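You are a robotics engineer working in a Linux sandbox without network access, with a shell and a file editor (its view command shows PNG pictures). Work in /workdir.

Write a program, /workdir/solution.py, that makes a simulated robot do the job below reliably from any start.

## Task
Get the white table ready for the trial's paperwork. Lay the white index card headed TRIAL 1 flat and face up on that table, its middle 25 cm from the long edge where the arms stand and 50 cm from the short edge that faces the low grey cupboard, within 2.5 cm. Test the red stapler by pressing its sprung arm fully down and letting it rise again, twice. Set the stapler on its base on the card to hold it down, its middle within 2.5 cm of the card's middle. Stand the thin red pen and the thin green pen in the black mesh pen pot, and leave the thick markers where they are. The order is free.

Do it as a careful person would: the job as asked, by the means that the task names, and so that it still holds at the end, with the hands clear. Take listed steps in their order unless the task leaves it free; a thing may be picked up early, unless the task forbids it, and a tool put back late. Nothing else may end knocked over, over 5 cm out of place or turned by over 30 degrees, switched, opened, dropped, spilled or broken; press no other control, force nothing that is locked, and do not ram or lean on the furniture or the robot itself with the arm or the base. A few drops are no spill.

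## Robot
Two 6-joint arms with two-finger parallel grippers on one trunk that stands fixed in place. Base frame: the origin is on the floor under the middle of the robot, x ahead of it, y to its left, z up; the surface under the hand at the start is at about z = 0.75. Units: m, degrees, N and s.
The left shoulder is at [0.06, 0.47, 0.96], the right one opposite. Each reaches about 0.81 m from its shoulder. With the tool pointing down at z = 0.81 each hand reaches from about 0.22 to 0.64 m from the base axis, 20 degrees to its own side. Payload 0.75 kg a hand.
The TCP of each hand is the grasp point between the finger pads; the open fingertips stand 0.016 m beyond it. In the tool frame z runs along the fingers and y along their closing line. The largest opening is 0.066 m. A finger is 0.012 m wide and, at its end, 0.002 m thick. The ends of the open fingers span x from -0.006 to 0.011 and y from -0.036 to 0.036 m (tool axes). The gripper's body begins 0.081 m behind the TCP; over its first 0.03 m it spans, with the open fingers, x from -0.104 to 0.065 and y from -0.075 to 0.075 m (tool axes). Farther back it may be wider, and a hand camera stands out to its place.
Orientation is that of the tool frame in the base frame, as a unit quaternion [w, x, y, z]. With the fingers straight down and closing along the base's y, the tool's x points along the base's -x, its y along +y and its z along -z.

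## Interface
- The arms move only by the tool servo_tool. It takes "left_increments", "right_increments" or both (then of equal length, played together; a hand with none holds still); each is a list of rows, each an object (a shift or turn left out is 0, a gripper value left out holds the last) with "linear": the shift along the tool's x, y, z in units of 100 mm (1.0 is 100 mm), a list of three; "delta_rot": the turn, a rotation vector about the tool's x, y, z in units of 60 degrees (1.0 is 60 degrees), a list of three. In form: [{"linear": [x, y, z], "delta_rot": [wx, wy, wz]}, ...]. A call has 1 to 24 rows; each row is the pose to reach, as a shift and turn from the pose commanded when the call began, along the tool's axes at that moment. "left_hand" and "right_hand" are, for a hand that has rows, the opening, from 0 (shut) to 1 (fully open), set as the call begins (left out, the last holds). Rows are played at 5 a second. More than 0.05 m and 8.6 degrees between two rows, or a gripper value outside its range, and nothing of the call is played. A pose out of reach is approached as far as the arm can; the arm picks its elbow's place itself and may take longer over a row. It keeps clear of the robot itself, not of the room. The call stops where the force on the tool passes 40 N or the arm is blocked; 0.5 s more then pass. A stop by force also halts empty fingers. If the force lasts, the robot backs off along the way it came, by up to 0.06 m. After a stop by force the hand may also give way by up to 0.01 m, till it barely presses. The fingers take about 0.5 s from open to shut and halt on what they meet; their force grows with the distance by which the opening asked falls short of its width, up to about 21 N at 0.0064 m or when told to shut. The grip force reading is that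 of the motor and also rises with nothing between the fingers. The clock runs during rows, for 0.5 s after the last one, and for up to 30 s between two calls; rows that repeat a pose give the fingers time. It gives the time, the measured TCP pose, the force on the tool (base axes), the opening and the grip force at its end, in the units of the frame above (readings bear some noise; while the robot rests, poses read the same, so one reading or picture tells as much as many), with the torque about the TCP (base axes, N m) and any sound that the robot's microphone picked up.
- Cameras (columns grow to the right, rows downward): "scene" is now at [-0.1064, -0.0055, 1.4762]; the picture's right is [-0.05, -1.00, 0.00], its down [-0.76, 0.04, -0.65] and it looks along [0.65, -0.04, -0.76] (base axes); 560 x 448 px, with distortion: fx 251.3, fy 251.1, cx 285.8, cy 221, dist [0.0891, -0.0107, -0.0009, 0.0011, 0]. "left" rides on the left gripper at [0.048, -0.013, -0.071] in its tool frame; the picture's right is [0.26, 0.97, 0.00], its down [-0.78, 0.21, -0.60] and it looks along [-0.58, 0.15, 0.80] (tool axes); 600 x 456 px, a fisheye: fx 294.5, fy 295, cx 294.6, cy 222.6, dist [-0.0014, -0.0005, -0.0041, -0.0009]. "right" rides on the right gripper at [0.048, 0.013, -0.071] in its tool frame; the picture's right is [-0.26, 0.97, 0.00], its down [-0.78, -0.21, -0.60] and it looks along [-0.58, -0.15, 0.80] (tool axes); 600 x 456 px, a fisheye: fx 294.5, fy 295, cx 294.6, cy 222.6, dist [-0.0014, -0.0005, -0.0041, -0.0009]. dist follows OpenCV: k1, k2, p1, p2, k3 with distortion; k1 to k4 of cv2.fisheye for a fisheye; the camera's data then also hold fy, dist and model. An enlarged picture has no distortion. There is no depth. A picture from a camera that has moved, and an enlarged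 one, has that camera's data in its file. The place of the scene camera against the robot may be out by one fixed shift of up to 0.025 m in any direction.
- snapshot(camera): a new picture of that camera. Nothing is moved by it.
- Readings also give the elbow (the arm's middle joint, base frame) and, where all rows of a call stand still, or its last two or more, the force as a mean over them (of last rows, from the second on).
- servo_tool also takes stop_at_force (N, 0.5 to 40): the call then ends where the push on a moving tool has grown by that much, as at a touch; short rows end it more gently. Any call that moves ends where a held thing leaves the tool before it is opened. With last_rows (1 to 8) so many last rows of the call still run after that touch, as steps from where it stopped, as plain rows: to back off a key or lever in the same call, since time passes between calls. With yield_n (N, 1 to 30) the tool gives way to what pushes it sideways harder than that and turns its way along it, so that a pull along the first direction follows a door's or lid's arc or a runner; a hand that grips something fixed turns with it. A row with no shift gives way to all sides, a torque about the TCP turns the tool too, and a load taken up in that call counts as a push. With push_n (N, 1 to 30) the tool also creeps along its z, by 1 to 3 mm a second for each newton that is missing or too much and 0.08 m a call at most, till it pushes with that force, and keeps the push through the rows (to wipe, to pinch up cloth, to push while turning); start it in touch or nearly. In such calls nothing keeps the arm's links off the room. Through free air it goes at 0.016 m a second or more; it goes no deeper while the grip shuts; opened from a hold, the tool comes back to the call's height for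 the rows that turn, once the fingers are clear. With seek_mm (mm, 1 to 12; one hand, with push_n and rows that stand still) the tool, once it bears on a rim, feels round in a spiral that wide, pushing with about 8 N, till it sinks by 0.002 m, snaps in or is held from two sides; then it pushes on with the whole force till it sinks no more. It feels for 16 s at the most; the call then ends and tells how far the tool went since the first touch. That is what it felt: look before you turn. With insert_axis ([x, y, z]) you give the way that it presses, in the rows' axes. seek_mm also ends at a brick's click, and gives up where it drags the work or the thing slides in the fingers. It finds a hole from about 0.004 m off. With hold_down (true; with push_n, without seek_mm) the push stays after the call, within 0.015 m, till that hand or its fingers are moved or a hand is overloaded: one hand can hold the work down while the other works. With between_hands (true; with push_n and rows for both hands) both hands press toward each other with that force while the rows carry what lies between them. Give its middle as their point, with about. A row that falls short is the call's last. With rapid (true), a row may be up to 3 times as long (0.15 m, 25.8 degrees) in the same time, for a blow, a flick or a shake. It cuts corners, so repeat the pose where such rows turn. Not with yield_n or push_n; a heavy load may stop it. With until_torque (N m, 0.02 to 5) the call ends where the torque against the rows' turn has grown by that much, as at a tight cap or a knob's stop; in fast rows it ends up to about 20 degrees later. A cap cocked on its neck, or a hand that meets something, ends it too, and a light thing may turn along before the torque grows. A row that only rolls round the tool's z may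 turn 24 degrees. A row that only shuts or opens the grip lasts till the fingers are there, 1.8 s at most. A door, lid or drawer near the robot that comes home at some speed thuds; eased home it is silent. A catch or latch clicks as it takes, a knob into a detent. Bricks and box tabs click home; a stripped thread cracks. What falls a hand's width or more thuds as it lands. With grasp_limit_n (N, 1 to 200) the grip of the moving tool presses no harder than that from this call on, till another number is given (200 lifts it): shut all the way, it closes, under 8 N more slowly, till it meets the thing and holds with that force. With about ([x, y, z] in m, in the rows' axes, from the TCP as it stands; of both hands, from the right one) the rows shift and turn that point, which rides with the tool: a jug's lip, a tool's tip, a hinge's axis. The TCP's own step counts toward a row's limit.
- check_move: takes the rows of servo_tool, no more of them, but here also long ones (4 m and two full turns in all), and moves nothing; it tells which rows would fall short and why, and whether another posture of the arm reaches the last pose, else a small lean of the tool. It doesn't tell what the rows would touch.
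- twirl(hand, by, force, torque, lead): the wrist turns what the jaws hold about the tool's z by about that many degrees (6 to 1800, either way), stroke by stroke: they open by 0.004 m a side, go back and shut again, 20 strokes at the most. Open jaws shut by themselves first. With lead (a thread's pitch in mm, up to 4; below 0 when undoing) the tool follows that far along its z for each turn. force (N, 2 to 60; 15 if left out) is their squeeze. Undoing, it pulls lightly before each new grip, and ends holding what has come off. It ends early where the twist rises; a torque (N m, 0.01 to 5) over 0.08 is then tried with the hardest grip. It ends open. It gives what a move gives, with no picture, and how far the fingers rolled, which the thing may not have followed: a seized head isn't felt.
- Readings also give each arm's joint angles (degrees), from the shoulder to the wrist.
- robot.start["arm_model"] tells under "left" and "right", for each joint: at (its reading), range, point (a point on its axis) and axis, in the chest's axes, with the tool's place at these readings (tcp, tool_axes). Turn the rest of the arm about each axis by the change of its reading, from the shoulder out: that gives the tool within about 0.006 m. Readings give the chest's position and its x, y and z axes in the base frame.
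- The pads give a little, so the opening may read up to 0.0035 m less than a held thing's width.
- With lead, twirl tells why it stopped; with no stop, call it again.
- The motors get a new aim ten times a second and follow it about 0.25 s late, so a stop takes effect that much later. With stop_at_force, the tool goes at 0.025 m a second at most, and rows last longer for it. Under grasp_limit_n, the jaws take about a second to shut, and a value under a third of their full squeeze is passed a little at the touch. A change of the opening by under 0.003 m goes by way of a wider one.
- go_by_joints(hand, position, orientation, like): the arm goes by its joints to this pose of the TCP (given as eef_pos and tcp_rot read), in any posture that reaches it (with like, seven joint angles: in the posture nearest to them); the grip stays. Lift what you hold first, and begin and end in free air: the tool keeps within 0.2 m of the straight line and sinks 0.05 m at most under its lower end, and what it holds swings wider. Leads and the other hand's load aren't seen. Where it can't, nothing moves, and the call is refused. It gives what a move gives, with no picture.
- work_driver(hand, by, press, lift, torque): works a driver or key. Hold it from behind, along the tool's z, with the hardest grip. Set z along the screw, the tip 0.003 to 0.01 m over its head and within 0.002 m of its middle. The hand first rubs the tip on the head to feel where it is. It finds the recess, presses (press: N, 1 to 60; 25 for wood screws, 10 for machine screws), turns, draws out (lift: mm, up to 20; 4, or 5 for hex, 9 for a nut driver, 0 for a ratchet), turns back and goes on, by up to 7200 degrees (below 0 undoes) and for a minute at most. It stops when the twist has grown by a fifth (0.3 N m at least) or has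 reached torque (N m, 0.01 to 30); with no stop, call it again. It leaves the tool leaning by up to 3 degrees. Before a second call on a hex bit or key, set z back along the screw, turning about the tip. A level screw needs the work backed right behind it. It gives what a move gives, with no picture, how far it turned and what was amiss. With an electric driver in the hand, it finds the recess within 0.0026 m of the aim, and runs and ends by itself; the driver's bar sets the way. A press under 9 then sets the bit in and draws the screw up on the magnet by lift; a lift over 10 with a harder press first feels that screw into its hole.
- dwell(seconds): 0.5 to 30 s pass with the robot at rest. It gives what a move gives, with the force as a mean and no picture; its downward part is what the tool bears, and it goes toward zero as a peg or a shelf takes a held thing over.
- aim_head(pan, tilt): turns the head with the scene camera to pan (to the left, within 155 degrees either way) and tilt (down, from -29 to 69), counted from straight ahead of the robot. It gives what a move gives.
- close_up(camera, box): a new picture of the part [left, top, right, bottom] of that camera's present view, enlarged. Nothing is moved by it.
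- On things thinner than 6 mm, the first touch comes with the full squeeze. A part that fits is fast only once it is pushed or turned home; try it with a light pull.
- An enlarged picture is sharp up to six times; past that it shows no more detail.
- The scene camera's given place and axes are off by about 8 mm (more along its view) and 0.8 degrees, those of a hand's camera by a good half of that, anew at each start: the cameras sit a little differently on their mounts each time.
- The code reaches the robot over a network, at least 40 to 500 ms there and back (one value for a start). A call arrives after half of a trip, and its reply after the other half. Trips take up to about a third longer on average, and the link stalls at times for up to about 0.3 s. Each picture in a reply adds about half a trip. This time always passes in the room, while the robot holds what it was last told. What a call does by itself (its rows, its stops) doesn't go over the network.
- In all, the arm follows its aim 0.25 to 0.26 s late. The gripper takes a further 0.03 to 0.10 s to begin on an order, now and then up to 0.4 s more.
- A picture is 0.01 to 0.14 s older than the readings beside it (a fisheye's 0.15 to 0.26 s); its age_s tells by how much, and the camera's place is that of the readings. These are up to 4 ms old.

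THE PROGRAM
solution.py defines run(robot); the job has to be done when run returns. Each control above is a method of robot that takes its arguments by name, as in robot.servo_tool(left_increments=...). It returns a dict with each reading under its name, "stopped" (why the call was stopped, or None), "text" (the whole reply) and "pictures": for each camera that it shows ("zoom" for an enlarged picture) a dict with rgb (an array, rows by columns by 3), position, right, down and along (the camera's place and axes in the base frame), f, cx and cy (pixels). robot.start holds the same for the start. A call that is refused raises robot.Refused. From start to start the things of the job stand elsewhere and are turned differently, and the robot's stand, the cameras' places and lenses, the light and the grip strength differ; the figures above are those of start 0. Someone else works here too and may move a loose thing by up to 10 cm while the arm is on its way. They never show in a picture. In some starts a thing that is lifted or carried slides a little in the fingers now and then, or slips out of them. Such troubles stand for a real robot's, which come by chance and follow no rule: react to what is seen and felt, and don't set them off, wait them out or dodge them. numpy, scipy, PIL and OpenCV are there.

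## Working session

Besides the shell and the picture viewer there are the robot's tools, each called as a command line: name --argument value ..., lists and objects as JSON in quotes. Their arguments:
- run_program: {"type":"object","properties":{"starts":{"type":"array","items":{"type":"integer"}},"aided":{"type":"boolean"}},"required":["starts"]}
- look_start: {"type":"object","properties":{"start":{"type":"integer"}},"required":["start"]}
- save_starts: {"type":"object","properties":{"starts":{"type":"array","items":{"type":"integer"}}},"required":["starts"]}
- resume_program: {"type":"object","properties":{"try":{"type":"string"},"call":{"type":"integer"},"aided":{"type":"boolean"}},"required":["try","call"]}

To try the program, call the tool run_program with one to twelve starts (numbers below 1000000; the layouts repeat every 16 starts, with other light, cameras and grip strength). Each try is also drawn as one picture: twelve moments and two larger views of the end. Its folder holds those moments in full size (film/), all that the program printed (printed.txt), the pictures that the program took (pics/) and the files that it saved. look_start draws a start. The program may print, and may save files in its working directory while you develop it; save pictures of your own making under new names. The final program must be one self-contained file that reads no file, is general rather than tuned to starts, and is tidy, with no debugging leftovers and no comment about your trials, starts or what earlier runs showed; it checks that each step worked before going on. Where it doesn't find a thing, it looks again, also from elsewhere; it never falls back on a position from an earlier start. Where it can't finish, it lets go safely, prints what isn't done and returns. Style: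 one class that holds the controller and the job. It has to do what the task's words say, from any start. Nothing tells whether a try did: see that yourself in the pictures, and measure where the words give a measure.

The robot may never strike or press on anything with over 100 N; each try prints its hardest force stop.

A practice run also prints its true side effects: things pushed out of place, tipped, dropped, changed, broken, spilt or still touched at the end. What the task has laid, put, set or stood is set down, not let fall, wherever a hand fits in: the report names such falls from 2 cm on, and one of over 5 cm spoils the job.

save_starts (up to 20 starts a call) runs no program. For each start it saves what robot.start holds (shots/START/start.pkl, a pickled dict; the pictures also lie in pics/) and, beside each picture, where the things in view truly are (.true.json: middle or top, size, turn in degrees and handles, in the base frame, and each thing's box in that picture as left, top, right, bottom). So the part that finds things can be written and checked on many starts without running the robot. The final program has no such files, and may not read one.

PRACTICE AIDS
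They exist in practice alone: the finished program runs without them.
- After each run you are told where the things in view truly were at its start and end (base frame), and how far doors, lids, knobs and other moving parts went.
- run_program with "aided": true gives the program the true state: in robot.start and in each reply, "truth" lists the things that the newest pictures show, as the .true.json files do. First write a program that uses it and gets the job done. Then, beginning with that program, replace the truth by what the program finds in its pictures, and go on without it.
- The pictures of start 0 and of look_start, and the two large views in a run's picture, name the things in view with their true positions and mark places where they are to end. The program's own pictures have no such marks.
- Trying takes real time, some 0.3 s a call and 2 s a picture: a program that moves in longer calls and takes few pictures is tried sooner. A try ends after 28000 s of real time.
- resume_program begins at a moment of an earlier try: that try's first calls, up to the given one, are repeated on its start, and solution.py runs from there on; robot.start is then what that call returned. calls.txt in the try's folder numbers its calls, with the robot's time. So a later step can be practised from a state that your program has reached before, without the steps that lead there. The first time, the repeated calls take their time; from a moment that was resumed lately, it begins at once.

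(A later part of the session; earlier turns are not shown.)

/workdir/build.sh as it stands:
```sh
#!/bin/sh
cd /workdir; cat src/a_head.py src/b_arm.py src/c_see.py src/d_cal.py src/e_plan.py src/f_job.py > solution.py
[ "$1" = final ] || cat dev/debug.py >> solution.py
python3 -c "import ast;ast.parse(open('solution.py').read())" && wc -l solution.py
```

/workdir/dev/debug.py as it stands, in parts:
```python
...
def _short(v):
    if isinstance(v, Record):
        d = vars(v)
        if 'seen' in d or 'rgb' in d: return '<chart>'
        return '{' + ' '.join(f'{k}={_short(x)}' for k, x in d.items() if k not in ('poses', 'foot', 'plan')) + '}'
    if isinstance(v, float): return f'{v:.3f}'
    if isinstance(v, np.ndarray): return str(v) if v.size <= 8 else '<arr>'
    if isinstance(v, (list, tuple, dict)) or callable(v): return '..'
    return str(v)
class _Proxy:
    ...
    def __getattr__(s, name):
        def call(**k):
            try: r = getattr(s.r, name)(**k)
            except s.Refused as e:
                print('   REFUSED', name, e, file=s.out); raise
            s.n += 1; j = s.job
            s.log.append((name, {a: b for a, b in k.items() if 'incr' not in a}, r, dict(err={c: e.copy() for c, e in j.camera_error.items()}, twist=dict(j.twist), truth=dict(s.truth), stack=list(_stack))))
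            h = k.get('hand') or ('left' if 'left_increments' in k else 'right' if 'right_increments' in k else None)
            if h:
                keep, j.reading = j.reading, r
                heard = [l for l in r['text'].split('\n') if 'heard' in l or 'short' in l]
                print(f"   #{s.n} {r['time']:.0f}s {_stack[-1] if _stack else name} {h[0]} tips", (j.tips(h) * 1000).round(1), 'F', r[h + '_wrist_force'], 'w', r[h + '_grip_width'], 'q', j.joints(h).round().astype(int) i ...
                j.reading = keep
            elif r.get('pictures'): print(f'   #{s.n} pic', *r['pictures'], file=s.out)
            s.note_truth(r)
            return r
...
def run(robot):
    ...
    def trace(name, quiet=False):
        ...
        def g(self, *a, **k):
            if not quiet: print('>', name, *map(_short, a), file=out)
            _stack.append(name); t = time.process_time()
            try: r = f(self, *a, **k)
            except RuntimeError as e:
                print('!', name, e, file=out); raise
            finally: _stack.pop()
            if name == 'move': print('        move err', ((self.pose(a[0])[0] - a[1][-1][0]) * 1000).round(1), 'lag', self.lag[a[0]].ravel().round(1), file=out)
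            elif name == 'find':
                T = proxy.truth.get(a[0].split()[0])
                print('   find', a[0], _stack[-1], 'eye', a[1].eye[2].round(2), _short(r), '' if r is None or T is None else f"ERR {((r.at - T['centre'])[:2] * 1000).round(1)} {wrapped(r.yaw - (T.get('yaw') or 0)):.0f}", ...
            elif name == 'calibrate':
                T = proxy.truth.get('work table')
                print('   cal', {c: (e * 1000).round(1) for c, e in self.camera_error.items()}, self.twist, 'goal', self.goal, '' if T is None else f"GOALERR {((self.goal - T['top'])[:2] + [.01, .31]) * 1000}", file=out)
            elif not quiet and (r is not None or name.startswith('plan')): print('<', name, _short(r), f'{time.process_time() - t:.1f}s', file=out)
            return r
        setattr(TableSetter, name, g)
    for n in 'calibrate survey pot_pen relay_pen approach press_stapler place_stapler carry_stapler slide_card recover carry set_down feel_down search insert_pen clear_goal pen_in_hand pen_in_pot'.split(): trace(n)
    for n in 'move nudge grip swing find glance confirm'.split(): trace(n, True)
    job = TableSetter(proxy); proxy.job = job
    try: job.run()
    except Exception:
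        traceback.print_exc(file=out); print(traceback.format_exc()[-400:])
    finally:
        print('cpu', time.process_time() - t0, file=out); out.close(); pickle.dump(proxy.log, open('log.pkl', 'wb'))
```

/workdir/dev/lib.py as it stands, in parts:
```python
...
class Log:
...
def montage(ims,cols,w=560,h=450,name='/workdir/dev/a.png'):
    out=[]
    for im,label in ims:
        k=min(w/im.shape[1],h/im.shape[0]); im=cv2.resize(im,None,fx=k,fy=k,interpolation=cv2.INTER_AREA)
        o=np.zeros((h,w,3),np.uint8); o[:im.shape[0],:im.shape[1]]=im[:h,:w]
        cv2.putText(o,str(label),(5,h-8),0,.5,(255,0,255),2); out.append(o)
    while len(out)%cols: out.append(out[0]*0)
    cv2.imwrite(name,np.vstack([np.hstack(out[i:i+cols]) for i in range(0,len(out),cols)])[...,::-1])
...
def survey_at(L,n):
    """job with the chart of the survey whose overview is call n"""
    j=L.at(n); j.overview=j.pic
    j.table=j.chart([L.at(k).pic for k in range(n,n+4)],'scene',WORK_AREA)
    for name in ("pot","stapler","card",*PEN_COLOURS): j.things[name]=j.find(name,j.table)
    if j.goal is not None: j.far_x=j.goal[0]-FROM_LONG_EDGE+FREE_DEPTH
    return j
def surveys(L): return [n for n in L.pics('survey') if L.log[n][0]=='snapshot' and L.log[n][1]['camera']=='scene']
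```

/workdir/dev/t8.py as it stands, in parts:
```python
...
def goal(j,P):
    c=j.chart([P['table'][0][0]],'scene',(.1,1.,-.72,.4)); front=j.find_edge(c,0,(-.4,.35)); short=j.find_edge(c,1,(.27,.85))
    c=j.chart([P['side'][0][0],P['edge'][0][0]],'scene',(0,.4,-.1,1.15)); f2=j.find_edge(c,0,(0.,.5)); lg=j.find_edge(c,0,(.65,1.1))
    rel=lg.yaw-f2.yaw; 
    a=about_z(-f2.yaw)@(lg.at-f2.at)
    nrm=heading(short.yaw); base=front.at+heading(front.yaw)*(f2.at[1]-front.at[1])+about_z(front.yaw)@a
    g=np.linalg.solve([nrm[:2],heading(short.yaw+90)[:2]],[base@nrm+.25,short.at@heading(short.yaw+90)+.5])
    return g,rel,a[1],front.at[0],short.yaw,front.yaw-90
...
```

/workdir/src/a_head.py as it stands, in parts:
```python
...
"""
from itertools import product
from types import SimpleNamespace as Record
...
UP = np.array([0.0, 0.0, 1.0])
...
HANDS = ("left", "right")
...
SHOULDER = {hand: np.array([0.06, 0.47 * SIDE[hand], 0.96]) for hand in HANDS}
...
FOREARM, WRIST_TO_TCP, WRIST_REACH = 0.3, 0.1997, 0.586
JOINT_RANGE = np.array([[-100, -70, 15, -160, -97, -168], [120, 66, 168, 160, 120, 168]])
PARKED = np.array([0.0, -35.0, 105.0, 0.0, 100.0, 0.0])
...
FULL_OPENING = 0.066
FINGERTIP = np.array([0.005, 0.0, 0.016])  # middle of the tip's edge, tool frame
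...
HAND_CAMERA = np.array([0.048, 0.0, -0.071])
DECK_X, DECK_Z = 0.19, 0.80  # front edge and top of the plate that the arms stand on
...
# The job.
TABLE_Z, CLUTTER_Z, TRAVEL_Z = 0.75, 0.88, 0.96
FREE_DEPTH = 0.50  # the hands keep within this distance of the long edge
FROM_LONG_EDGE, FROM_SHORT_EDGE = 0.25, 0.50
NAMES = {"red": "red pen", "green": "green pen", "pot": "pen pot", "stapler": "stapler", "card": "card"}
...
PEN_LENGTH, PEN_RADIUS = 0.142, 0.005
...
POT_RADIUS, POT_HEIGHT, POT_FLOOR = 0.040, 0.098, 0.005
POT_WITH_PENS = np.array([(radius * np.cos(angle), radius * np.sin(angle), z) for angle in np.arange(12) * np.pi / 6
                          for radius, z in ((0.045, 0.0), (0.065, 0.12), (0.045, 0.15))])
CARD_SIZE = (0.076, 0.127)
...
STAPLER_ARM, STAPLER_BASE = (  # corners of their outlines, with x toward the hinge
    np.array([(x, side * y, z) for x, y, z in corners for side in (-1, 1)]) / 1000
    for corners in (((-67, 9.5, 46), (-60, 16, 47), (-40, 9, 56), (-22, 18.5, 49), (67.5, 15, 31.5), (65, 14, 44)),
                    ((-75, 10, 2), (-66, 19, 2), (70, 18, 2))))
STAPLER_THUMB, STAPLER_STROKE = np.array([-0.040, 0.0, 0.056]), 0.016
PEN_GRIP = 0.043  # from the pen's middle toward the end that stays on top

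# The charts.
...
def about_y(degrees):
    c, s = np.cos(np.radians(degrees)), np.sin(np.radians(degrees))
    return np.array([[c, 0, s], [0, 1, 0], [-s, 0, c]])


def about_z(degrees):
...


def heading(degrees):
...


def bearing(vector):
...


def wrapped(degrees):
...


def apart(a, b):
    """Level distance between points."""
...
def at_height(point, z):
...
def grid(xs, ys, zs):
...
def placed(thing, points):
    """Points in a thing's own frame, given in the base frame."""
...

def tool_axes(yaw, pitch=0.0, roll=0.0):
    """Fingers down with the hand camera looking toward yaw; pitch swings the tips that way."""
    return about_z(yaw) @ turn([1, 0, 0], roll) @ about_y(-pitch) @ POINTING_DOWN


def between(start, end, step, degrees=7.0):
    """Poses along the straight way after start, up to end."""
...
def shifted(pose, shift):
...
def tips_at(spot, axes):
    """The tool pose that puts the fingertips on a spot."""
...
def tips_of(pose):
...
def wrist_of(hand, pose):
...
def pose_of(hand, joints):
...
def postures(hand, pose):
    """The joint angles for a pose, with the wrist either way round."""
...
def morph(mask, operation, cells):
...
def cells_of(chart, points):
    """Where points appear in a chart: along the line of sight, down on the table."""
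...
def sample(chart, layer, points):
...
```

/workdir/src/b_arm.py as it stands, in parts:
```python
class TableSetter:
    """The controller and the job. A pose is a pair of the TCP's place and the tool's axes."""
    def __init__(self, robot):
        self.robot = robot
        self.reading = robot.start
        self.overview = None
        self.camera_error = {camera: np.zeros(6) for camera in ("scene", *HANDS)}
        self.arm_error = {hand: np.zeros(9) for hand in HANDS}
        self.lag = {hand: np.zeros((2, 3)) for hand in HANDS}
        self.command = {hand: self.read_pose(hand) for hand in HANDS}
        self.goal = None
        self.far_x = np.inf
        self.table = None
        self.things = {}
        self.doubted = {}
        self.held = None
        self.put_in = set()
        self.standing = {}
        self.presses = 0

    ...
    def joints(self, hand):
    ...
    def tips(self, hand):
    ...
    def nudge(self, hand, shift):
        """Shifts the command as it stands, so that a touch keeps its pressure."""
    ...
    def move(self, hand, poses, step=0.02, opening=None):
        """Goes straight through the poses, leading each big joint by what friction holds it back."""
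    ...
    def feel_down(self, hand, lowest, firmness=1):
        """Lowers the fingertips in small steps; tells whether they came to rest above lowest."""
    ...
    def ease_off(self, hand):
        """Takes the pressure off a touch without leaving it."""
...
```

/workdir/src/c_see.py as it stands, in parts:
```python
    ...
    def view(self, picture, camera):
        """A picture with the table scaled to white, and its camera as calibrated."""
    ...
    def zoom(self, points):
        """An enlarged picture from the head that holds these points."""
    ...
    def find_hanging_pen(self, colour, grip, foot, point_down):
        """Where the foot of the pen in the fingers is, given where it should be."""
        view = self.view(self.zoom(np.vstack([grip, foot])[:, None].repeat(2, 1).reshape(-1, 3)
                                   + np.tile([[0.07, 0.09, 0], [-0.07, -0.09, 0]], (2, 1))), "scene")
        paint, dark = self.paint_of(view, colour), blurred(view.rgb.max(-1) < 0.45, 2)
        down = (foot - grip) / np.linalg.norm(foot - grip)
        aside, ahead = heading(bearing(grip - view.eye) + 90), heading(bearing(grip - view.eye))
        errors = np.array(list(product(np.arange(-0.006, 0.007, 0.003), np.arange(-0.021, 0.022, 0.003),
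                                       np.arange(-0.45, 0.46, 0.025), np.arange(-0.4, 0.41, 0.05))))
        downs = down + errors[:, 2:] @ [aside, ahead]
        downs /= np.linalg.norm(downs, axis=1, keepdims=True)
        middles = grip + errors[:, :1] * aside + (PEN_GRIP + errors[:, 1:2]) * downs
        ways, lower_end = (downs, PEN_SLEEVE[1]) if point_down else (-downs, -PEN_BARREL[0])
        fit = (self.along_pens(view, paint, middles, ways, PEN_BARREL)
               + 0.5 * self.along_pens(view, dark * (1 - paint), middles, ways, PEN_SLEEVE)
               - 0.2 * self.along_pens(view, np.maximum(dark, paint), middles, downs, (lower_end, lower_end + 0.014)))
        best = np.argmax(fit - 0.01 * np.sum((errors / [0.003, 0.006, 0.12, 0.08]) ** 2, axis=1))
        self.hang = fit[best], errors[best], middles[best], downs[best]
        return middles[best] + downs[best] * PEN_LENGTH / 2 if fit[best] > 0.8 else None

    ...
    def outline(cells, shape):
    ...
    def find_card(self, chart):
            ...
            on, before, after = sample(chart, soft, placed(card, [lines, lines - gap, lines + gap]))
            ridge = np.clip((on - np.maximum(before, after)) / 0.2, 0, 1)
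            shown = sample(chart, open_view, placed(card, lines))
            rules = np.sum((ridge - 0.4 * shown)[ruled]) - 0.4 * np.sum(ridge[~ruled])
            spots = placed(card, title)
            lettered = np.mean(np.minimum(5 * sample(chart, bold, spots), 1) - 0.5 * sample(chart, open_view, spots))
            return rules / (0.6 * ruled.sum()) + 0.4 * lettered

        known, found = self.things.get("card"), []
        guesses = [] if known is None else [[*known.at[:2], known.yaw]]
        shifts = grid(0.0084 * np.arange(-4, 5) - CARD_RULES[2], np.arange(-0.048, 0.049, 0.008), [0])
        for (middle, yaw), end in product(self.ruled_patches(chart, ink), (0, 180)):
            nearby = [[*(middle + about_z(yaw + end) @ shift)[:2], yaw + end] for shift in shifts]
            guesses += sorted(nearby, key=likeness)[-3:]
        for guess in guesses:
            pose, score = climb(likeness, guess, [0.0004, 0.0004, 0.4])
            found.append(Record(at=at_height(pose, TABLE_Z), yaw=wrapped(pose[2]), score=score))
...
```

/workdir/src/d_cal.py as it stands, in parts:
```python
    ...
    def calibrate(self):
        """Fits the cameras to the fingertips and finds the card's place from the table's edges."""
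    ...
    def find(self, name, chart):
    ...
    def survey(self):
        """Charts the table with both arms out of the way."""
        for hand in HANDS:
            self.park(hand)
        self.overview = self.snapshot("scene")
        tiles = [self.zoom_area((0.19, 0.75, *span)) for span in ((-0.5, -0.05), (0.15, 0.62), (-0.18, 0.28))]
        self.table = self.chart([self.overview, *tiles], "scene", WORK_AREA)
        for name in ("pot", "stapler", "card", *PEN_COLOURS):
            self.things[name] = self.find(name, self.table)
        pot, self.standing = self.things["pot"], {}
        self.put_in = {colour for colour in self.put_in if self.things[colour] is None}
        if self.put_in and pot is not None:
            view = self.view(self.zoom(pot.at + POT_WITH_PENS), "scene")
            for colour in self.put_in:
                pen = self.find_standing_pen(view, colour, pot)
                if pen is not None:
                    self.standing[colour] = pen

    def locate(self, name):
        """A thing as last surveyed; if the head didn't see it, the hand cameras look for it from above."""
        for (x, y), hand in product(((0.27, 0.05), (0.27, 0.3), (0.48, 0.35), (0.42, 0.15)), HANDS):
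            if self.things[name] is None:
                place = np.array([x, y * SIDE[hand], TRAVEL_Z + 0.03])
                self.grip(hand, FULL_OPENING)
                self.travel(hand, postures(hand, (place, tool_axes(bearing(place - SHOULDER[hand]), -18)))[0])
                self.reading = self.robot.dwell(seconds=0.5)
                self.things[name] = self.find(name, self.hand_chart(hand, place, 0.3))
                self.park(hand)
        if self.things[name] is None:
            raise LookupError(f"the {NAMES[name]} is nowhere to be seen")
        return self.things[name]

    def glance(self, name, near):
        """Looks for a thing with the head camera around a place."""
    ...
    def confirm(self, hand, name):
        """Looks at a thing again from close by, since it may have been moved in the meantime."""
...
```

View /workdir/dev/a.png

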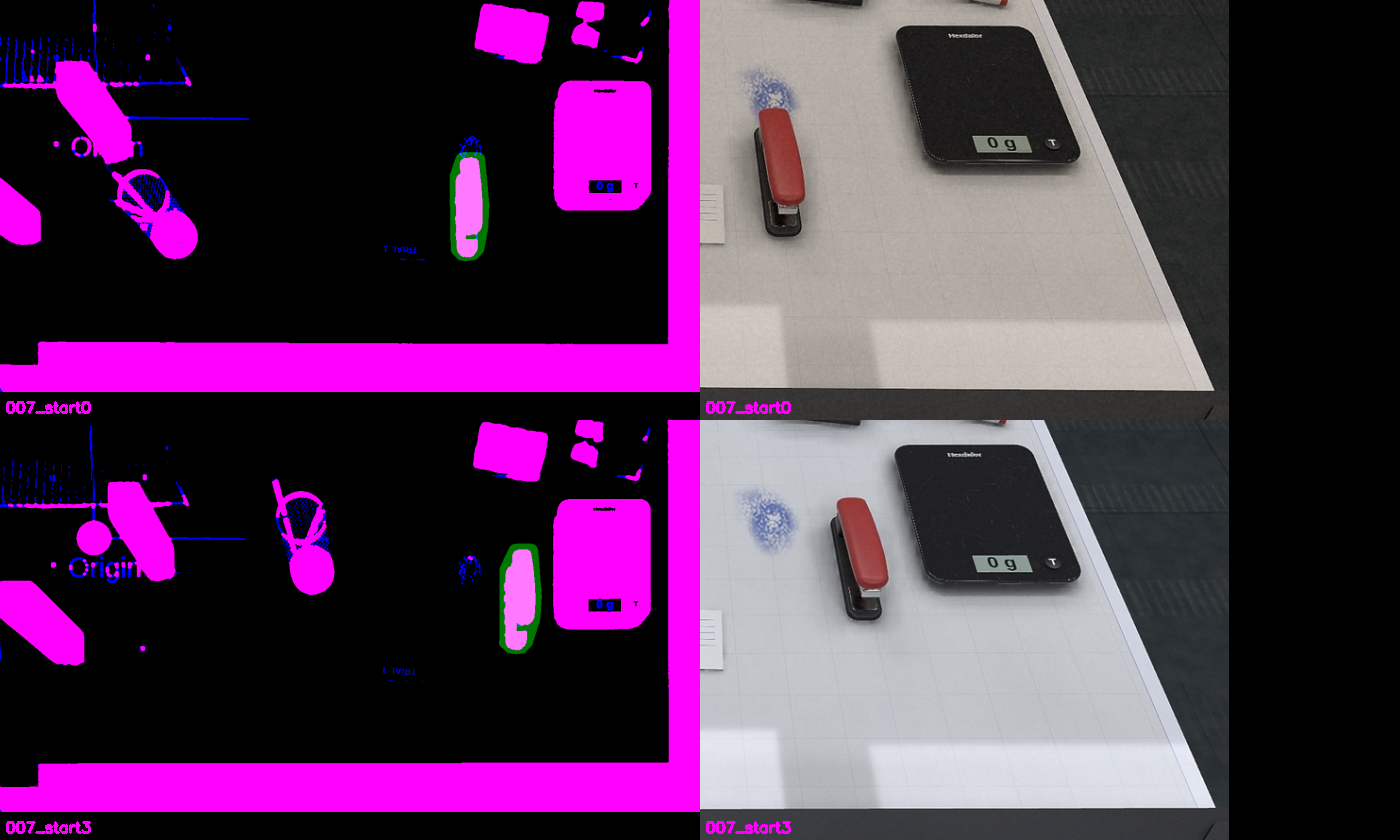

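```bash
cd /workdir && cp -r src src_old && python3 - <<'E'
s=open('src/a_head.py').read()
s=s.replace('''TABLE_Z, CLUTTER_Z, TRAVEL_Z = 0.75, 0.88, 0.96
''','''TABLE_Z, FLAT_Z, CLUTTER_Z, TRAVEL_Z = 0.75, 0.785, 0.88, 0.96
''')
s=s.replace('''PEN_GRIP = 0.043  # from the pen's middle toward the end that stays on top
''','''STAPLER_SHAPE = np.vstack([STAPLER_ARM, STAPLER_BASE])
PEN_SHAPE = np.linspace([-PEN_LENGTH / 2, 0, PEN_RADIUS], [PEN_LENGTH / 2, 0, PEN_RADIUS], 9)
PEN_GRIP = 0.043  # from the pen's middle toward the end that stays on top
PEN_OPENING = 0.036
BOXES = {"red": (0.076, 0.012, 0.016), "green": (0.076, 0.012, 0.016), "stapler": (0.08, 0.023, 0.066)}
MOST_TRIES = 6
''')
s=s.replace('''def tool_axes(''','''def seen_from(thing, points):
    """Points of the base frame, given in a thing's own frame."""
    return (np.asarray(points) - thing.at) @ about_z(thing.yaw)


def gap_between(points, others):
    return np.linalg.norm(np.reshape(points, (-1, 1, 3)) - others, axis=-1).min()


def tool_axes(''',1)
open('src/a_head.py','w').write(s)

s=open('src/d_cal.py').read()
s=s.replace('''            self.things[name] = self.find(name, self.table)
        pot, self.standing''','''            self.things[name] = self.find(name, self.table)
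        self.last_card = self.things["card"] or self.last_card
        self.mark_clutter(self.table)
        pot, self.standing''')
s=s.replace('''    def locate(self, name):''','''    def mark_clutter(self, chart):
        """What else stands on the table; a broad dark slab, like the scale, is flat."""
        solid, pot, stapler = chart.solid.copy(), self.things["pot"], self.things["stapler"]
        solid[:int(cells_of(chart, [DECK_X + 0.012, 0, DECK_Z])[0])] = False
        for thing, shape, other in ((pot, POT_WITH_PENS, chart.colour["red"] | chart.colour["green"]),
                                    (stapler, STAPLER_SHAPE, False)):
            if thing is not None:
                own = self.outline(cells_of(chart, placed(thing, shape)), solid.shape)
                solid &= other | ~morph(own, cv2.MORPH_DILATE, 11)
        chart.clutter = morph(morph(solid, cv2.MORPH_OPEN, 25), cv2.MORPH_DILATE, 19)
        slabs = cv2.erode(morph(chart.dark, cv2.MORPH_CLOSE, 9).astype(np.uint8), np.ones((121, 121)))
        chart.tall = chart.clutter & (cv2.dilate(slabs, np.ones((161, 161))) == 0)

    def locate(self, name):''')
open('src/d_cal.py','w').write(s)

s=open('src/c_see.py').read()
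s=s.replace('''known, found = self.things.get("card"), []''','''known, found = self.last_card, []''')
s=s.replace('''        view = self.view(self.zoom(np.vstack([grip, foot])[:, None].repeat(2, 1).reshape(-1, 3)
                                   + np.tile([[0.07, 0.09, 0], [-0.07, -0.09, 0]], (2, 1))), "scene")
''','''        view = self.view(self.zoom(foot + grid((-0.07, 0.07), (-0.09, 0.09), (0, PEN_LENGTH))), "scene")
''')
open('src/c_see.py','w').write(s)
s=open('src/b_arm.py').read()
s=s.replace('''        self.doubted = {}
''','''        self.last_card = None
        self.doubted = {}
''')
s=s.rstrip('\n')+'\n\n'
open('src/b_arm.py','w').write(s)
E
cat > src/e_plan.py <<'E'

    # ------------------------------------------------------------------ planning

    @staticmethod
    def hand_shape(opening):
        """Points on the fingers and on the rest of the hand, in the tool frame."""
        fingers = [(x, side * (opening / 2 + y), FINGERTIP[2] - 0.064 * share)
                   for share in np.linspace(0, 1, 5) for x in (-0.015 * share, 0.01 + 0.02 * share)
                   for y in (0, 0.003 + 0.03 * share) for side in (-1, 1)]
        rail = grid((-0.035, 0, 0.035), np.linspace(-0.075, 0.075, 7), (-0.081, -0.11))
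        block = grid(np.linspace(-0.104, 0.065, 8), (-0.035, 0, 0.035), (-0.081, -0.12))
        wrist = grid((-0.04, 0.04), (-0.04, 0.04), (-0.16, -0.2, -0.24))
        return np.vstack([fingers, rail, block, wrist, HAND_CAMERA + [0.01, 0, 0.01]])

    def is_clear(self, points, handled=None):
        """Whether points keep off the deck and all on the table but the thing that is being handled.

        A point can only be inside clutter if the chart shows clutter both behind it and below it.
        """
        points, chart, pot = points.reshape(-1, 3), self.table, self.things["pot"]
        hits = [points[:, 0] > self.far_x, (points[:, 0] < DECK_X + 0.01) & (points[:, 2] < DECK_Z + 0.012)]
        for layer, top in ((chart.clutter, FLAT_Z), (chart.tall, CLUTTER_Z)):
            low = points[points[:, 2] < top]
            hits.append(sample(chart, layer, low) * sample(chart, layer, low * [1, 1, 0] + TABLE_Z * UP) > 0.5)
        for name, box in BOXES.items():
            if name != handled and self.things[name] is not None:
                hits.append((abs(seen_from(self.things[name], points)) < box).all(1))
        if pot is not None:
            margin = 0.004 if handled == "pot" else 0.045 if self.put_in else 0.012
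            around = np.clip(0.2 * (points[:, 2] - TABLE_Z), 0.004, margin)
            hits.append((apart(points, pot.at) < POT_RADIUS + around) & (points[:, 2] < TABLE_Z + POT_HEIGHT + margin))
        return not any(hit.any() for hit in hits)

    @staticmethod
    def swept(shape, poses, step=0.02):
        path = poses[:1]
        for pose in poses[1:]:
            path += between(path[-1], pose, step, 15)
        return np.array([place + shape @ axes.T for place, axes in path])

    @staticmethod
    def strain(hand, poses):
        """How awkward it is for the arm to follow the poses, and the posture to begin in."""
        reach = max(np.linalg.norm(wrist_of(hand, pose)) for pose in poses)
        best = np.inf, None
        if reach > WRIST_REACH:
            return best
        for track in np.stack([postures(hand, pose) for pose in poses], axis=1):
            spare = np.minimum(track - JOINT_RANGE[0], JOINT_RANGE[1] - track).min()
            straightness = abs(track[:, 4]).min()
            if spare > 0 and straightness > 10 and abs(np.diff(track, axis=0)).max(initial=0) < 120:
                cost = ((max(reach - 0.54, 0) / 0.03) ** 2 + (max(20 - spare, 0) / 20) ** 2
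                        + (max(25 - straightness, 0) / 12) ** 2 + abs(track[0, [3, 5]]).sum() / 200
                        + np.ptp(track[:, 3]) / 60)
                best = min(best, (cost, track[0]), key=lambda pair: pair[0])
        return best

    @staticmethod
    def above(hand, pose, height=TRAVEL_Z):
        """The pose raised to travel height and drawn in as far as the arm needs."""
        pose = at_height(pose[0], max(height, pose[0][2])), pose[1]
        wrist = wrist_of(hand, pose)
        excess = np.hypot(*wrist[:2]) - np.sqrt(max(0.56 ** 2 - wrist[2] ** 2, 0))
        return shifted(pose, -max(excess, 0) * heading(bearing(wrist)))

    @staticmethod
    def look_out(pose, spot, height=0.07):
        """A pose above the given one from which the hand camera sees a spot past the fingertips."""
        place, axes = shifted(pose, height * UP)
        eye, sight = place + axes @ HAND_CAMERA, axes @ about_y(-22) @ UP
        hit = eye + sight * (eye[2] - spot[2]) / max(-sight[2], 0.7)
        return place + at_height(spot - hit, 0), axes

    def cheapest(self, plans, handled):
        """The plan with the least cost and strain in which the hand keeps clear."""
        best = None
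        for plan in sorted(plans, key=lambda plan: plan.cost):
            if best is not None and plan.cost >= best.cost:
                break
            poses = [self.above(plan.hand, plan.poses[0]), *plan.poses]
            strain, plan.joints = self.strain(plan.hand, poses)
            plan.cost += strain
            if plan.cost < (best.cost if best else np.inf):
                shape = self.hand_shape(plan.opening)
                points = np.vstack([self.swept(self.hand_shape(FULL_OPENING), poses[:2]), self.swept(shape, poses[1:])])
                if points[:, shape[:, 2] < -0.055, 2].min() > TABLE_Z + 0.015 and self.is_clear(points, handled):
                    best = plan
        return best

    def travel(self, hand, joints, load=()):
        """Swings to a posture; where the direct way isn't clear, with the arm drawn in."""
        start, shape = self.joints(hand), np.vstack([self.hand_shape(self.opening(hand)), *load])
        for share in (0.0, 0.25, 0.5, 1.0):
            middle = (start + joints) / 2
            middle[1:3] += share * (PARKED - middle)[1:3]
            way = np.vstack([np.linspace(start, middle, 8)[1:], np.linspace(middle, joints, 8)[:-1]])
            if self.is_clear(self.swept(shape, [pose_of(hand, posture) for posture in way], 0.04) - 0.02 * UP):
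                break
        if share > 0:
            self.swing(hand, middle)
        self.swing(hand, joints)

    def rise(self, hand, height=TRAVEL_Z):
        pose = self.pose(hand)
        if pose[0][2] < height - 0.02:
            self.move(hand, [self.above(hand, pose, height)], 0.03)

    def park(self, hand):
        if abs(self.joints(hand) - PARKED).max() > 8:
            self.rise(hand)
            self.travel(hand, PARKED)
E
cat > src/f_job.py <<'E'

    # ------------------------------------------------------------------ taking and setting down

    def approach(self, plan, name):
        """Goes to the plan's first pose, looks at the thing from there and goes on to the second."""
        self.travel(plan.hand, plan.joints)
        self.move(plan.hand, plan.poses[:1], 0.03, FULL_OPENING)
        self.confirm(plan.hand, name)
        self.move(plan.hand, plan.poses[1:2], opening=plan.opening)

    def touch_table(self, hand, pose):
        self.move(hand, [shifted(pose, 0.014 * UP)], 0.01)
        if not self.feel_down(hand, TABLE_Z - 0.015):
            raise RuntimeError("the table was not felt")

    def take(self, plan, name):
        hand, grasp = plan.hand, plan.poses[2]
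        self.approach(plan, name)
        if name in PEN_COLOURS:
            self.touch_table(hand, grasp)
            self.ease_off(hand)
        else:
            self.move(hand, [grasp], 0.01)
        self.grip(hand, 0.0)
        least, most = (0.004, 0.016) if name in PEN_COLOURS else (0.02, 0.045)
        if not least < self.opening(hand) < most:
            self.grip(hand, plan.opening)
            raise RuntimeError(f"the fingers missed the {NAMES[name]}")
        self.held = Record(name=name, hand=hand, plan=plan, rest=self.pose(hand), width=self.opening(hand))

    def still_holds(self):
        return self.opening(self.held.hand) > self.held.width / 2

    def check_hold(self):
        if not self.still_holds():
            raise RuntimeError(f"the {NAMES[self.held.name]} slipped out of the fingers")

    def plan_carry(self, name, targets):
        """Takes a long thing across its width and carries it level, as low as the way allows."""
        thing, plans = self.things[name], []
        shape, grips, openings = ((PEN_SHAPE, grid((0, -0.03, 0.03), [0], [0.003]), [PEN_OPENING]) if name in PEN_COLOURS
                                  else (STAPLER_SHAPE, [0.016 * UP], [FULL_OPENING, 0.054]))
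        for target, height in product(targets, (0.02, 0.075, 0.16)):
            swing = wrapped(2 * (target.yaw - thing.yaw)) / 2
            ends = [(thing.at + height * UP, about_z(thing.yaw)), (target.at + height * UP, about_z(thing.yaw + swing))]
            if not (self.is_clear(self.swept(shape, ends), name) and self.is_clear(placed(target, shape), name)):
                continue
            for hand, grip, opening, end, pitch, roll in product(HANDS, grips, openings, (0, 180),
                                                                 (0, 12, 22, 32, -12, -22), (0, -8, 8)):
                up, over = (tips_at(at + turned @ grip, turned @ tool_axes(end, pitch, roll)) for at, turned in ends)
                grasp, down = shifted(up, -height * UP), shifted(over, -height * UP)
                cost = (target.cost + 30 * height + abs(grip[0]) / 0.03 + (openings[0] - opening) / 0.012
                        + (pitch / 30) ** 2 + (roll / 5) ** 2)
                plans.append(Record(hand=hand, opening=opening, cost=cost, poses=[
                    self.look_out(grasp, thing.at + grip[2] * UP), shifted(grasp, 0.05 * UP), grasp, up, over, down]))
        return self.cheapest(plans, name)

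    def carry(self, plan, name):
        hand, (grasp, up, over, down) = plan.hand, plan.poses[2:]
        self.take(plan, name)
        offset = self.held.rest[0] - grasp[0]
        for _ in range(3):
            if self.pose(hand)[0][2] < up[0][2] + offset[2] - 0.008:
                self.move(hand, [shifted(up, offset)], 0.01)
        self.check_hold()
        self.move(hand, [shifted(over, offset[2] * UP)], 0.015)
        self.check_hold()
        self.set_down(shifted(down, offset[2] * UP))

    def set_down(self, pose):
        hand, opening = self.held.hand, self.held.plan.opening
        self.move(hand, [shifted(pose, 0.009 * UP)], 0.01)
        if self.feel_down(hand, tips_of(pose)[2] + 0.002):
            self.ease_off(hand)
        self.grip(hand, opening)
        self.held = None
        self.move(hand, [shifted(self.pose(hand), 0.06 * UP)], 0.01)

    def let_go(self):
        """Sets down what is still held after a mishap: on the spot if it is low, else where it came from."""
        if self.held is not None and self.still_holds():
            hand, plan, rest = self.held.hand, self.held.plan, self.held.rest
            place, axes = self.pose(hand)
            if place[2] < rest[0][2] + 0.035:
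                rest = at_height(place, rest[0][2]), axes
            else:
                self.rise(hand, TRAVEL_Z + 0.06)
                self.travel(hand, plan.joints)
                self.move(hand, plan.poses[:2])
            self.set_down(rest)
        self.held = None

    # ------------------------------------------------------------------ the pens

    def plan_insertion(self, hand, lean, way):
        """How to stand a pen in the pot that was gripped at a lean, its foot ahead of the tool or behind it."""
        pot, plans = self.things["pot"], []
        foot = FINGERTIP + tool_axes(0, way * lean).T @ heading(0) * way * (PEN_LENGTH / 2 + PEN_GRIP)
        others = np.vstack([pot.at - UP] + [pen.line for pen in self.standing.values()])
        spots = [pot.at] + [pot.at + 0.014 * heading(yaw) for yaw in range(0, 360, 30)]
        spot = max(spots, key=lambda spot: min(gap_between(np.linspace(spot, spot + PEN_LENGTH * UP), others), 0.02))
        for yaw, tilt in product(range(0, 360, 15), (0, 8, 16)):
            axes = tool_axes(yaw, way * (lean + tilt - 90))
            floor = spot + POT_FLOOR * UP + heading(yaw) * way * np.tan(np.radians(tilt)) * POT_HEIGHT / 3
            down = floor - axes @ foot, axes
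            gap = gap_between(self.swept(self.hand_shape(PEN_OPENING), [down]), others)
            plans.append(Record(hand=hand, poses=[shifted(down, (POT_HEIGHT + 0.06) * UP), down], foot=foot,
                                opening=PEN_OPENING, cost=(tilt / 10) ** 2 + max(0.02 - gap, 0) / 0.01))
        return self.cheapest(plans, "pot")

    def plan_pick(self, colour, pen, insertions):
        """A grip near one end of a pen that suits one of the insertions, if it can be with the point down."""
        plans = []
        for (hand, lean, way), insertion in insertions.items():
            for end, skew, roll in product((0, 180), (0, -12, 12, -25, 25), (0, -8, 8)):
                spot = pen.at - PEN_GRIP * heading(pen.yaw + end) + 0.003 * UP
                grasp = tips_at(spot, tool_axes(pen.yaw + end + skew + 90 * (1 - way), way * lean, roll))
                cost = insertion.cost + end / 180 + (42 - lean) / 40 + (skew / 12) ** 2 + (roll / 5) ** 2
                plans.append(Record(hand=hand, opening=PEN_OPENING, lean=lean, way=way, point_down=end == 0, cost=cost,
                                    poses=[self.look_out(grasp, pen.at), shifted(grasp, 0.04 * UP), grasp]))
        return self.cheapest(plans, colour)

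    def pot_pen(self, colour):
        pen, _ = self.locate(colour), self.locate("pot")
        leans = (42, 1), (30, 1), (15, 1), (30, -1), (15, -1), (0, -1)
        insertions = {(hand, *lean): self.plan_insertion(hand, *lean) for hand, lean in product(HANDS, leans)}
        insertions = {grip: insertion for grip, insertion in insertions.items() if insertion is not None}
        if not insertions:
            raise RuntimeError("the pen pot is out of reach")
        plan = self.plan_pick(colour, pen, insertions)
        if plan is None:
            self.relay_pen(colour, insertions)
            return
        self.take(plan, colour)
        self.move(plan.hand, [plan.poses[1], self.above(plan.hand, plan.poses[1])])
        self.insert_pen(plan, colour)

    def insert_pen(self, plan, colour):
        hand = plan.hand
        for _ in range(3):
            pot, insertion = self.things["pot"], self.plan_insertion(hand, plan.lean, plan.way)
            if insertion is None:
                raise RuntimeError("the pen pot is out of reach with this grip")
            over, down = insertion.poses
            self.check_hold()
            self.travel(hand, insertion.joints, np.linspace(FINGERTIP, insertion.foot, 6))
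            self.move(hand, [shifted(over, -0.015 * UP)], 0.01)
            self.check_hold()
            self.things["pot"] = self.glance("pot", pot.at) or pot
            if self.things["pot"] is pot:
                self.confirm(hand, "pot")
            if apart(self.things["pot"].at, pot.at) < 0.008:
                break
        place, axes = self.pose(hand)
        foot = place + axes @ insertion.foot
        seen = self.find_hanging_pen(colour, self.tips(hand), foot, plan.point_down)
        if seen is not None:
            down = shifted(down, at_height(foot - seen, max(foot[2] - seen[2], 0)))
        self.move(hand, [shifted(down, (POT_HEIGHT + 0.03) * UP), shifted(down, 0.012 * UP)], 0.01)
        self.feel_down(hand, tips_of(down)[2] - 0.002)
        self.put_in.add(colour)
        self.grip(hand, PEN_OPENING)
        self.held = None
        place, axes = self.pose(hand)
        back = place - 0.03 * axes[:, 2] + 0.025 * UP, axes
        self.move(hand, [back, self.above(hand, back, TRAVEL_Z + 0.04)], 0.012)

    def relay_pen(self, colour, insertions):
        """Lays a pen down where, and turned so that, it can be taken to the pot."""
        pen, card = self.things[colour], self.things["card"]
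        spots = grid(np.arange(0.29, 0.52, 0.04), np.arange(-0.34, 0.35, 0.04), [TABLE_Z])
        targets = [Record(at=at, yaw=yaw, cost=0) for at, yaw in product(spots, range(0, 180, 30))
                   if any(apart(at, SHOULDER[hand]) < 0.56 for hand, _, _ in insertions)]
        targets.sort(key=lambda target: apart(target.at, pen.at) + abs(wrapped(2 * (target.yaw - pen.yaw))) / 3000)
        for target in targets:
            target.yaw = pen.yaw + wrapped(2 * (target.yaw - pen.yaw)) / 2
            bed = placed(target, grid(np.linspace(-0.085, 0.085, 9), (-0.02, 0, 0.02), [PEN_RADIUS]))
            if bed[:, 0].min() < DECK_X + 0.04 or not self.is_clear(bed, colour) or card and self.on_card(card, bed).any():
                continue
            onward = self.plan_pick(colour, target, insertions)
            if onward is None or onward.cost > min(insertion.cost for insertion in insertions.values()) + 3:
                continue
            plan = self.plan_carry(colour, [target])
            if plan is not None:
                self.carry(plan, colour)
                return
        raise RuntimeError(f"no way was found to bring the {NAMES[colour]} to the pot")

    # ------------------------------------------------------------------ the stapler and the card

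    def test_stapler(self):
        """Presses the sprung arm to its stop and lets it rise; a press counts if it was on the arm's front."""
        stapler, plans, stops = self.locate("stapler"), [], []
        thumb = placed(stapler, STAPLER_THUMB)
        for hand, yaw, pitch in product(HANDS, range(0, 360, 15), (0, 10, 18, 26, 34)):
            top = tips_at(thumb, tool_axes(stapler.yaw + yaw, pitch))
            plans.append(Record(hand=hand, opening=0.01, cost=(pitch / 20) ** 2 + abs(wrapped(2 * yaw)) / 180, poses=[
                self.look_out(top, stapler.at + 0.04 * UP, 0.05), shifted(top, 0.03 * UP),
                shifted(top, 0.006 * UP), shifted(top, -STAPLER_STROKE * UP)]))
        plan = self.cheapest(plans, "stapler")
        if plan is None:
            raise RuntimeError("the stapler is out of reach")
        hand, bottom = plan.hand, thumb[2] - STAPLER_STROKE
        self.approach(plan, "stapler")
        for _ in range(2 - self.presses):
            self.move(hand, plan.poses[1:3], 0.01)
            at_stop = self.feel_down(hand, bottom - 0.014, firmness=2) and self.tips(hand)[2] < bottom + 0.012
            spot = self.tips(hand)
            self.move(hand, [shifted(plan.poses[1], 0.015 * UP)], 0.01)
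            if not at_stop:
                break
            stops.append(spot)
        self.park(hand)
        stapler = self.glance("stapler", stapler.at) or stapler
        self.presses += sum(apart(spot, placed(stapler, STAPLER_THUMB)) < 0.022 for spot in stops)

    def move_stapler(self, targets):
        self.locate("stapler")
        plan = self.plan_carry("stapler", targets)
        if plan is None:
            raise RuntimeError("no way was found to carry the stapler")
        self.carry(plan, "stapler")

    def weigh_card_down(self):
        """Across the card, the stapler leaves most of the ruled lines in view."""
        card = self.things["card"]
        self.move_stapler([Record(at=card.at, yaw=card.yaw + skew, cost=abs(skew) / 10)
                           for skew in (0, 20, -20, 45, -45, 90)])

    @staticmethod
    def on_card(card, points, margin=0.0):
        return (abs(seen_from(card, points)[..., :2]) < np.array(CARD_SIZE) / 2 + margin).all(-1)

    def card_stops(self, card, handled=None):
        """Places to which the card can slide straight, and from there straight on to its goal."""
        sheet, axes = grid(*(np.linspace(-size / 2, size / 2, 7) for size in CARD_SIZE), [0.002]), about_z(card.yaw)
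        spread = np.linspace(-0.12, 0.12, 7)
        stops = [*np.linspace(self.goal, card.at, 4)[:-1], *((card.at + self.goal) / 2 + grid(spread, spread, [0]))]
        ways = [self.swept(sheet, [(card.at, axes), (stop, axes), (self.goal, axes)])[1:] for stop in stops]
        return [stop for stop, way in zip(stops, ways) if self.is_clear(way[way[..., 0] > DECK_X + 0.01], handled)]

    def clear_way(self, card):
        """Sets the stapler down beyond the card's goal."""
        stapler, stops = self.things["stapler"], self.card_stops(card, "stapler")
        if not stops:
            raise RuntimeError("the card's way is blocked")
        way = np.linspace([card.at, stops[0]], [stops[0], self.goal], 10).reshape(-1, 3)
        targets = [Record(at=self.goal + shift, yaw=0.0, cost=10 * apart(self.goal + shift, stapler.at))
                   for shift in grid((-0.08, 0, 0.06), (-0.19, -0.15, 0.15, 0.19), [0])]
        self.move_stapler([target for target in targets if gap_between(placed(target, PEN_SHAPE), way) > 0.11])

    def slide_card(self):
        """Draws the card over the table under two spread fingertips."""
        card, plans = self.locate("card"), []
        stops = self.card_stops(card)
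        if not stops:
            self.clear_way(card)
            return
        stops.sort(key=lambda stop: apart(stop, card.at) + 2 * apart(stop, self.goal))
        for stop, hand, yaw, pitch, x in product(stops[:6], HANDS, range(0, 360, 15), (0, 12, 22, 32), (0, 0.02, -0.02)):
            axes, spot = tool_axes(yaw, pitch), placed(card, (x, 0, 0.003))
            if self.on_card(card, spot + np.outer([-0.022, 0.022], axes[:, 1]), -0.012).all():
                touch = tips_at(spot, axes)
                cost = min(100 * apart(stop, self.goal), 5) + (pitch / 30) ** 2 + abs(x) / 0.02
                plans.append(Record(hand=hand, opening=0.04, cost=cost, poses=[
                    self.look_out(touch, card.at), shifted(touch, 0.04 * UP), touch, shifted(touch, stop - card.at)]))
        plan = self.cheapest(plans, "card")
        if plan is None:
            raise RuntimeError("no way was found to slide the card")
        hand, (touch, end) = plan.hand, plan.poses[2:]
        self.approach(plan, "card")
        self.touch_table(hand, touch)
        trail, target = self.trail(hand), self.tips(hand) + end[0] - touch[0]
        for remaining in range(int(apart(end[0], touch[0]) / 0.04) + 2, 0, -1):
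            shift = (target - self.tips(hand)) / max(remaining - 1, 1)
            self.nudge(hand, at_height(shift, np.clip(self.trail(hand) - trail, -0.003, 0.003)))
        self.ease_off(hand)
        self.move(hand, [shifted(self.pose(hand), 0.04 * UP)], 0.01)

    # ------------------------------------------------------------------ the job

    def missing_steps(self):
        """What the last survey leaves to be done, each with the way to do it if it can be done yet."""
        steps = {f"stand the {NAMES[colour]} in the pot": partial(self.pot_pen, colour)
                 for colour in PEN_COLOURS if colour not in self.standing}
        if self.presses < 2:
            steps["press the stapler twice"] = self.test_stapler
        card, stapler = self.things.get("card"), self.things.get("stapler")
        weighted = None not in (card, stapler) and apart(card.at, stapler.at) < 0.016
        laid = card is not None and apart(card.at, self.goal) < (0.017 if weighted else 0.009)
        if not laid:
            steps["lay the card in its place"] = self.slide_card
        if not weighted:
            near = card is not None and apart(card.at, self.goal) < 0.025
            steps["set the stapler on the card"] = self.weigh_card_down if near else None
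        return steps

    def run(self):
        tries = Counter()
        for _ in range(6 * MOST_TRIES):
            name = None
            try:
                self.let_go()
                if self.goal is None:
                    self.calibrate()
                self.survey()
                steps = self.missing_steps()
                name = next((name for name, step in steps.items() if step and tries[name] < MOST_TRIES), None)
                if name is None:
                    break
                tries[name] += 1
                steps[name]()
            except LookupError as trouble:
                print(f"Not found: {trouble}")
                tries[name] += MOST_TRIES // 2
            except (RuntimeError, self.robot.Refused) as trouble:
                print(f"Looking again: {trouble}")
        for name in self.missing_steps():
            print(f"Not done: {name}")


def run(robot):
    TableSetter(robot).run()
E
python3 - <<'E'
s=open('/workdir/src/a_head.py').read()
s=s.replace("from itertools import product","from collections import Counter\nfrom functools import partial\nfrom itertools import product")
open('/workdir/src/a_head.py','w').write(s)
s=open('/workdir/dev/debug.py').read()
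s=s.replace("twist=dict(j.twist), ","arm={c: e.copy() for c, e in j.arm_error.items()}, goal=j.goal, things=dict(j.things), put_in=set(j.put_in), ")
s=s.replace("self.twist, 'goal'","'\\n   arm', {h: np.r_[e[:6], e[6:] * 1000].round(1) for h, e in self.arm_error.items()}, '\\n   res', getattr(self, 'residuals', np.zeros(0)).round(1), '\\n   goal'")
s=s.replace("for n in 'calibrate survey pot_pen relay_pen approach press_stapler place_stapler carry_stapler slide_card recover carry set_down feel_down search insert_pen clear_goal pen_in_hand pen_in_pot'.split(): trace(n)",
"for n in 'calibrate survey pot_pen relay_pen approach test_stapler weigh_card_down clear_way slide_card carry set_down feel_down ease_off insert_pen find_standing_pen find_hanging_pen'.split(): trace(n)")
s=s.replace("""            elif not quiet and""","""            elif name == 'find_hanging_pen':
                T = proxy.truth.get(a[0]); hang = getattr(self, 'hang', None); mid = a[2] + (a[1] - a[2]) / np.linalg.norm(a[1] - a[2]) * PEN_LENGTH / 2
                print('   hang', None if r is None else ((r - a[2]) * 1000).round(1), '' if hang is None else f'fit {hang[0]:.2f} {hang[1]}', '' if T is None or hang is None else f"TRUE-plan {((T['centre'] - mid) * 1000).round(1)} TRUE-seen {((T['centre'] - hang[2]) * 1000).round(1)} {T.get('foot_top_z')}", file=out)
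            elif not quiet and""")
s=s.replace("('poses', 'foot', 'plan')","('poses', 'foot', 'plan', 'line')")
s=s.replace("except RuntimeError as e:","except (RuntimeError, LookupError) as e:")
s=s.replace("for n in 'move nudge grip swing find glance confirm'","for n in 'move nudge grip swing find glance confirm locate let_go'")
open('/workdir/dev/debug.py','w').write(s)
E
./build.sh
```

```text
1397 solution.py
```

```bash
cd /workdir && cat > dev/t16.py <<'E'
exec(open('/workdir/dev/lib.py').read())
class Stop(Exception): pass
def show(p): return ' '.join(f'{k}={np.round(v,2) if not isinstance(v,str) else v}' for k,v in vars(p).items() if k not in('poses','foot'))
def fake(self,plan,name): print('    ',name,show(plan), tips_of(plan.poses[-1]).round(3),end=' '); raise Stop
TableSetter.approach=fake
ims=[]
for d in sys.argv[1:]:
    L=Log(d); S=surveys(L)
    if not S: print(d,'no survey'); continue
    j=survey_at(L,S[0]); T=j.T.get('work table')
    if j.goal is None: j.goal=np.array(T['top'])+[-.01,-.31,0]; j.far_x=j.goal[0]+.25
    t=time.time(); j.mark_clutter(j.table); c=j.table; print(d,f'{time.time()-t:.1f}')
    ims.append((np.ascontiguousarray(np.stack([c.tall*255,c.clutter*120,c.filled*255],-1).astype(np.uint8)[::-1,::-1]),d))
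    def go(f,*a):
        t=time.time()
        try: f(*a)
        except Stop: pass
        except RuntimeError as e: print('    !!',e,end=' ')
        print(f'{time.time()-t:.1f}s')
    go(j.pot_pen,'red'); j.things['red']=None; j.put_in={'red'}
    go(j.pot_pen,'green'); j.things['green']=None
    go(j.test_stapler); go(j.slide_card); j.things['card'].at=j.goal; go(j.weigh_card_down)
montage(ims,3,520,295)
E
python3 dev/t16.py 007_start0 007_start3 008_start2 008_start10 006_start1 006_start4 006_start5 006_start8 006_start11 006_start12 006_start13 006_start9
```

```text
007_start0 0.1Traceback (most recent call last):
  File "/workdir/dev/t16.py", line 20, in <module>
    go(j.pot_pen,'red'); j.things['red']=None; j.put_in={'red'}
    ~~^^^^^^^^^^^^^^^^^
  File "/workdir/dev/t16.py", line 16, in go
    try: f(*a)
         ~^^^^
  File "<string>", line 1124, in pot_pen
  File "<string>", line 1008, in take
  File "/workdir/dev/t16.py", line 4, in fake
    def fake(self,plan,name): print('    ',name,show(plan), tips_of(plan.poses[-1]).round(3),end=' '); raise Stop
                                                ~~~~^^^^^^
  File "/workdir/dev/t16.py", line 3, in show
    def show(p): return ' '.join(f'{k}={np.round(v,2) if not isinstance(v,str) else v}' for k,v in vars(p).items() if k not in('poses','foot'))
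                        ~~~~~~~~^^^^^^^^^^^^^^^^^^^^^^^^^^^^^^^^^^^^^^^^^^^^^^^^^^^^^^^^^^^^^^^^^^^^^^^^^^^^^^^^^^^^^^^^^^^^^^^^^^^^^^^^^^^^^^^
  File "/workdir/dev/t16.py", line 3, in <genexpr>
    def show(p): return ' '.join(f'{k}={np.round(v,2) if not isinstance(v,str) else v}' for k,v in vars(p).items() if k not in('poses','foot'))
                                        ~~~~~~~~^^^^^
    return _wrapfunc(a, 'round', decimals=decimals, out=out)
    return _wrapit(obj, method, *args, **kwds)
    result = getattr(arr, method)(*args, **kwds)
numpy._core._exceptions._UFuncOutputCastingError: Cannot cast ufunc 'multiply' output from dtype('float64') to dtype('bool') with casting rule 'same_kind'
```

```bash
cd /workdir && sed -i 's/np.round(v,2) if not isinstance(v,str) else v/v if isinstance(v,(str,bool)) else v.round().astype(int) if k=="joints" else np.round(v,2)/; s/not in(.poses.,.foot.)/not in("poses","foot","opening")/' dev/t16.py && python3 dev/t16.py 007_start0 007_start3 008_start2 008_start10 006_start1 006_start4 006_start5 006_start8 006_start11 006_start12 006_start13 006_start9
```

```text
007_start0 0.0
     red hand=left lean=42 way=1 point_down=True cost=1.52 joints=[ 15  38  62  42  82 -96] [0.531 0.19  0.753] 0.3s
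     green hand=left lean=15 way=1 point_down=True cost=1.39 joints=[63 15 91  2 59 -9] [0.27  0.041 0.753] 0.3s
     stapler hand=right cost=0.69 joints=[39 32 63 -2 75  9] [ 0.475 -0.12   0.79 ] 0.0s
     card hand=left cost=1.3 joints=[ 50 -20 131  -1  57   6] [ 0.42  -0.     0.753] 0.4s
     stapler hand=right cost=1.83 joints=[ 47  25  76 -18  64  54] [0.42  0.    0.766] 0.3s
007_start3 0.0
     red hand=left lean=0 way=-1 point_down=True cost=1.17 joints=[ 38  11  94   0  74 -14] [0.419 0.175 0.753] 0.3s
     green hand=right cost=0.67 joints=[ 38 -11 122   0  69 -14] [ 0.29  -0.02   0.753] 0.4s
     stapler hand=right cost=0.15 joints=[31 30 66  0 84 31] [ 0.463 -0.214  0.79 ] 0.0s
     card hand=left cost=0.57 joints=[ 55  -5 117   1  57  -5] [ 0.42  -0.     0.753] 0.3s
     stapler hand=right cost=1.81 joints=[ 40  11  98 -17  55  47] [0.42  0.    0.766] 0.3s
008_start2 no survey
008_start10 no surveyTraceback (most recent call last):
  File "/workdir/dev/t16.py", line 8, in <module>
    L=Log(d); S=surveys(L)
                ~~~~~~~^^^
  File "<string>", line 35, in surveys
  File "<string>", line 16, in pics
ValueError: not enough values to unpack (expected 4, got 2)
```

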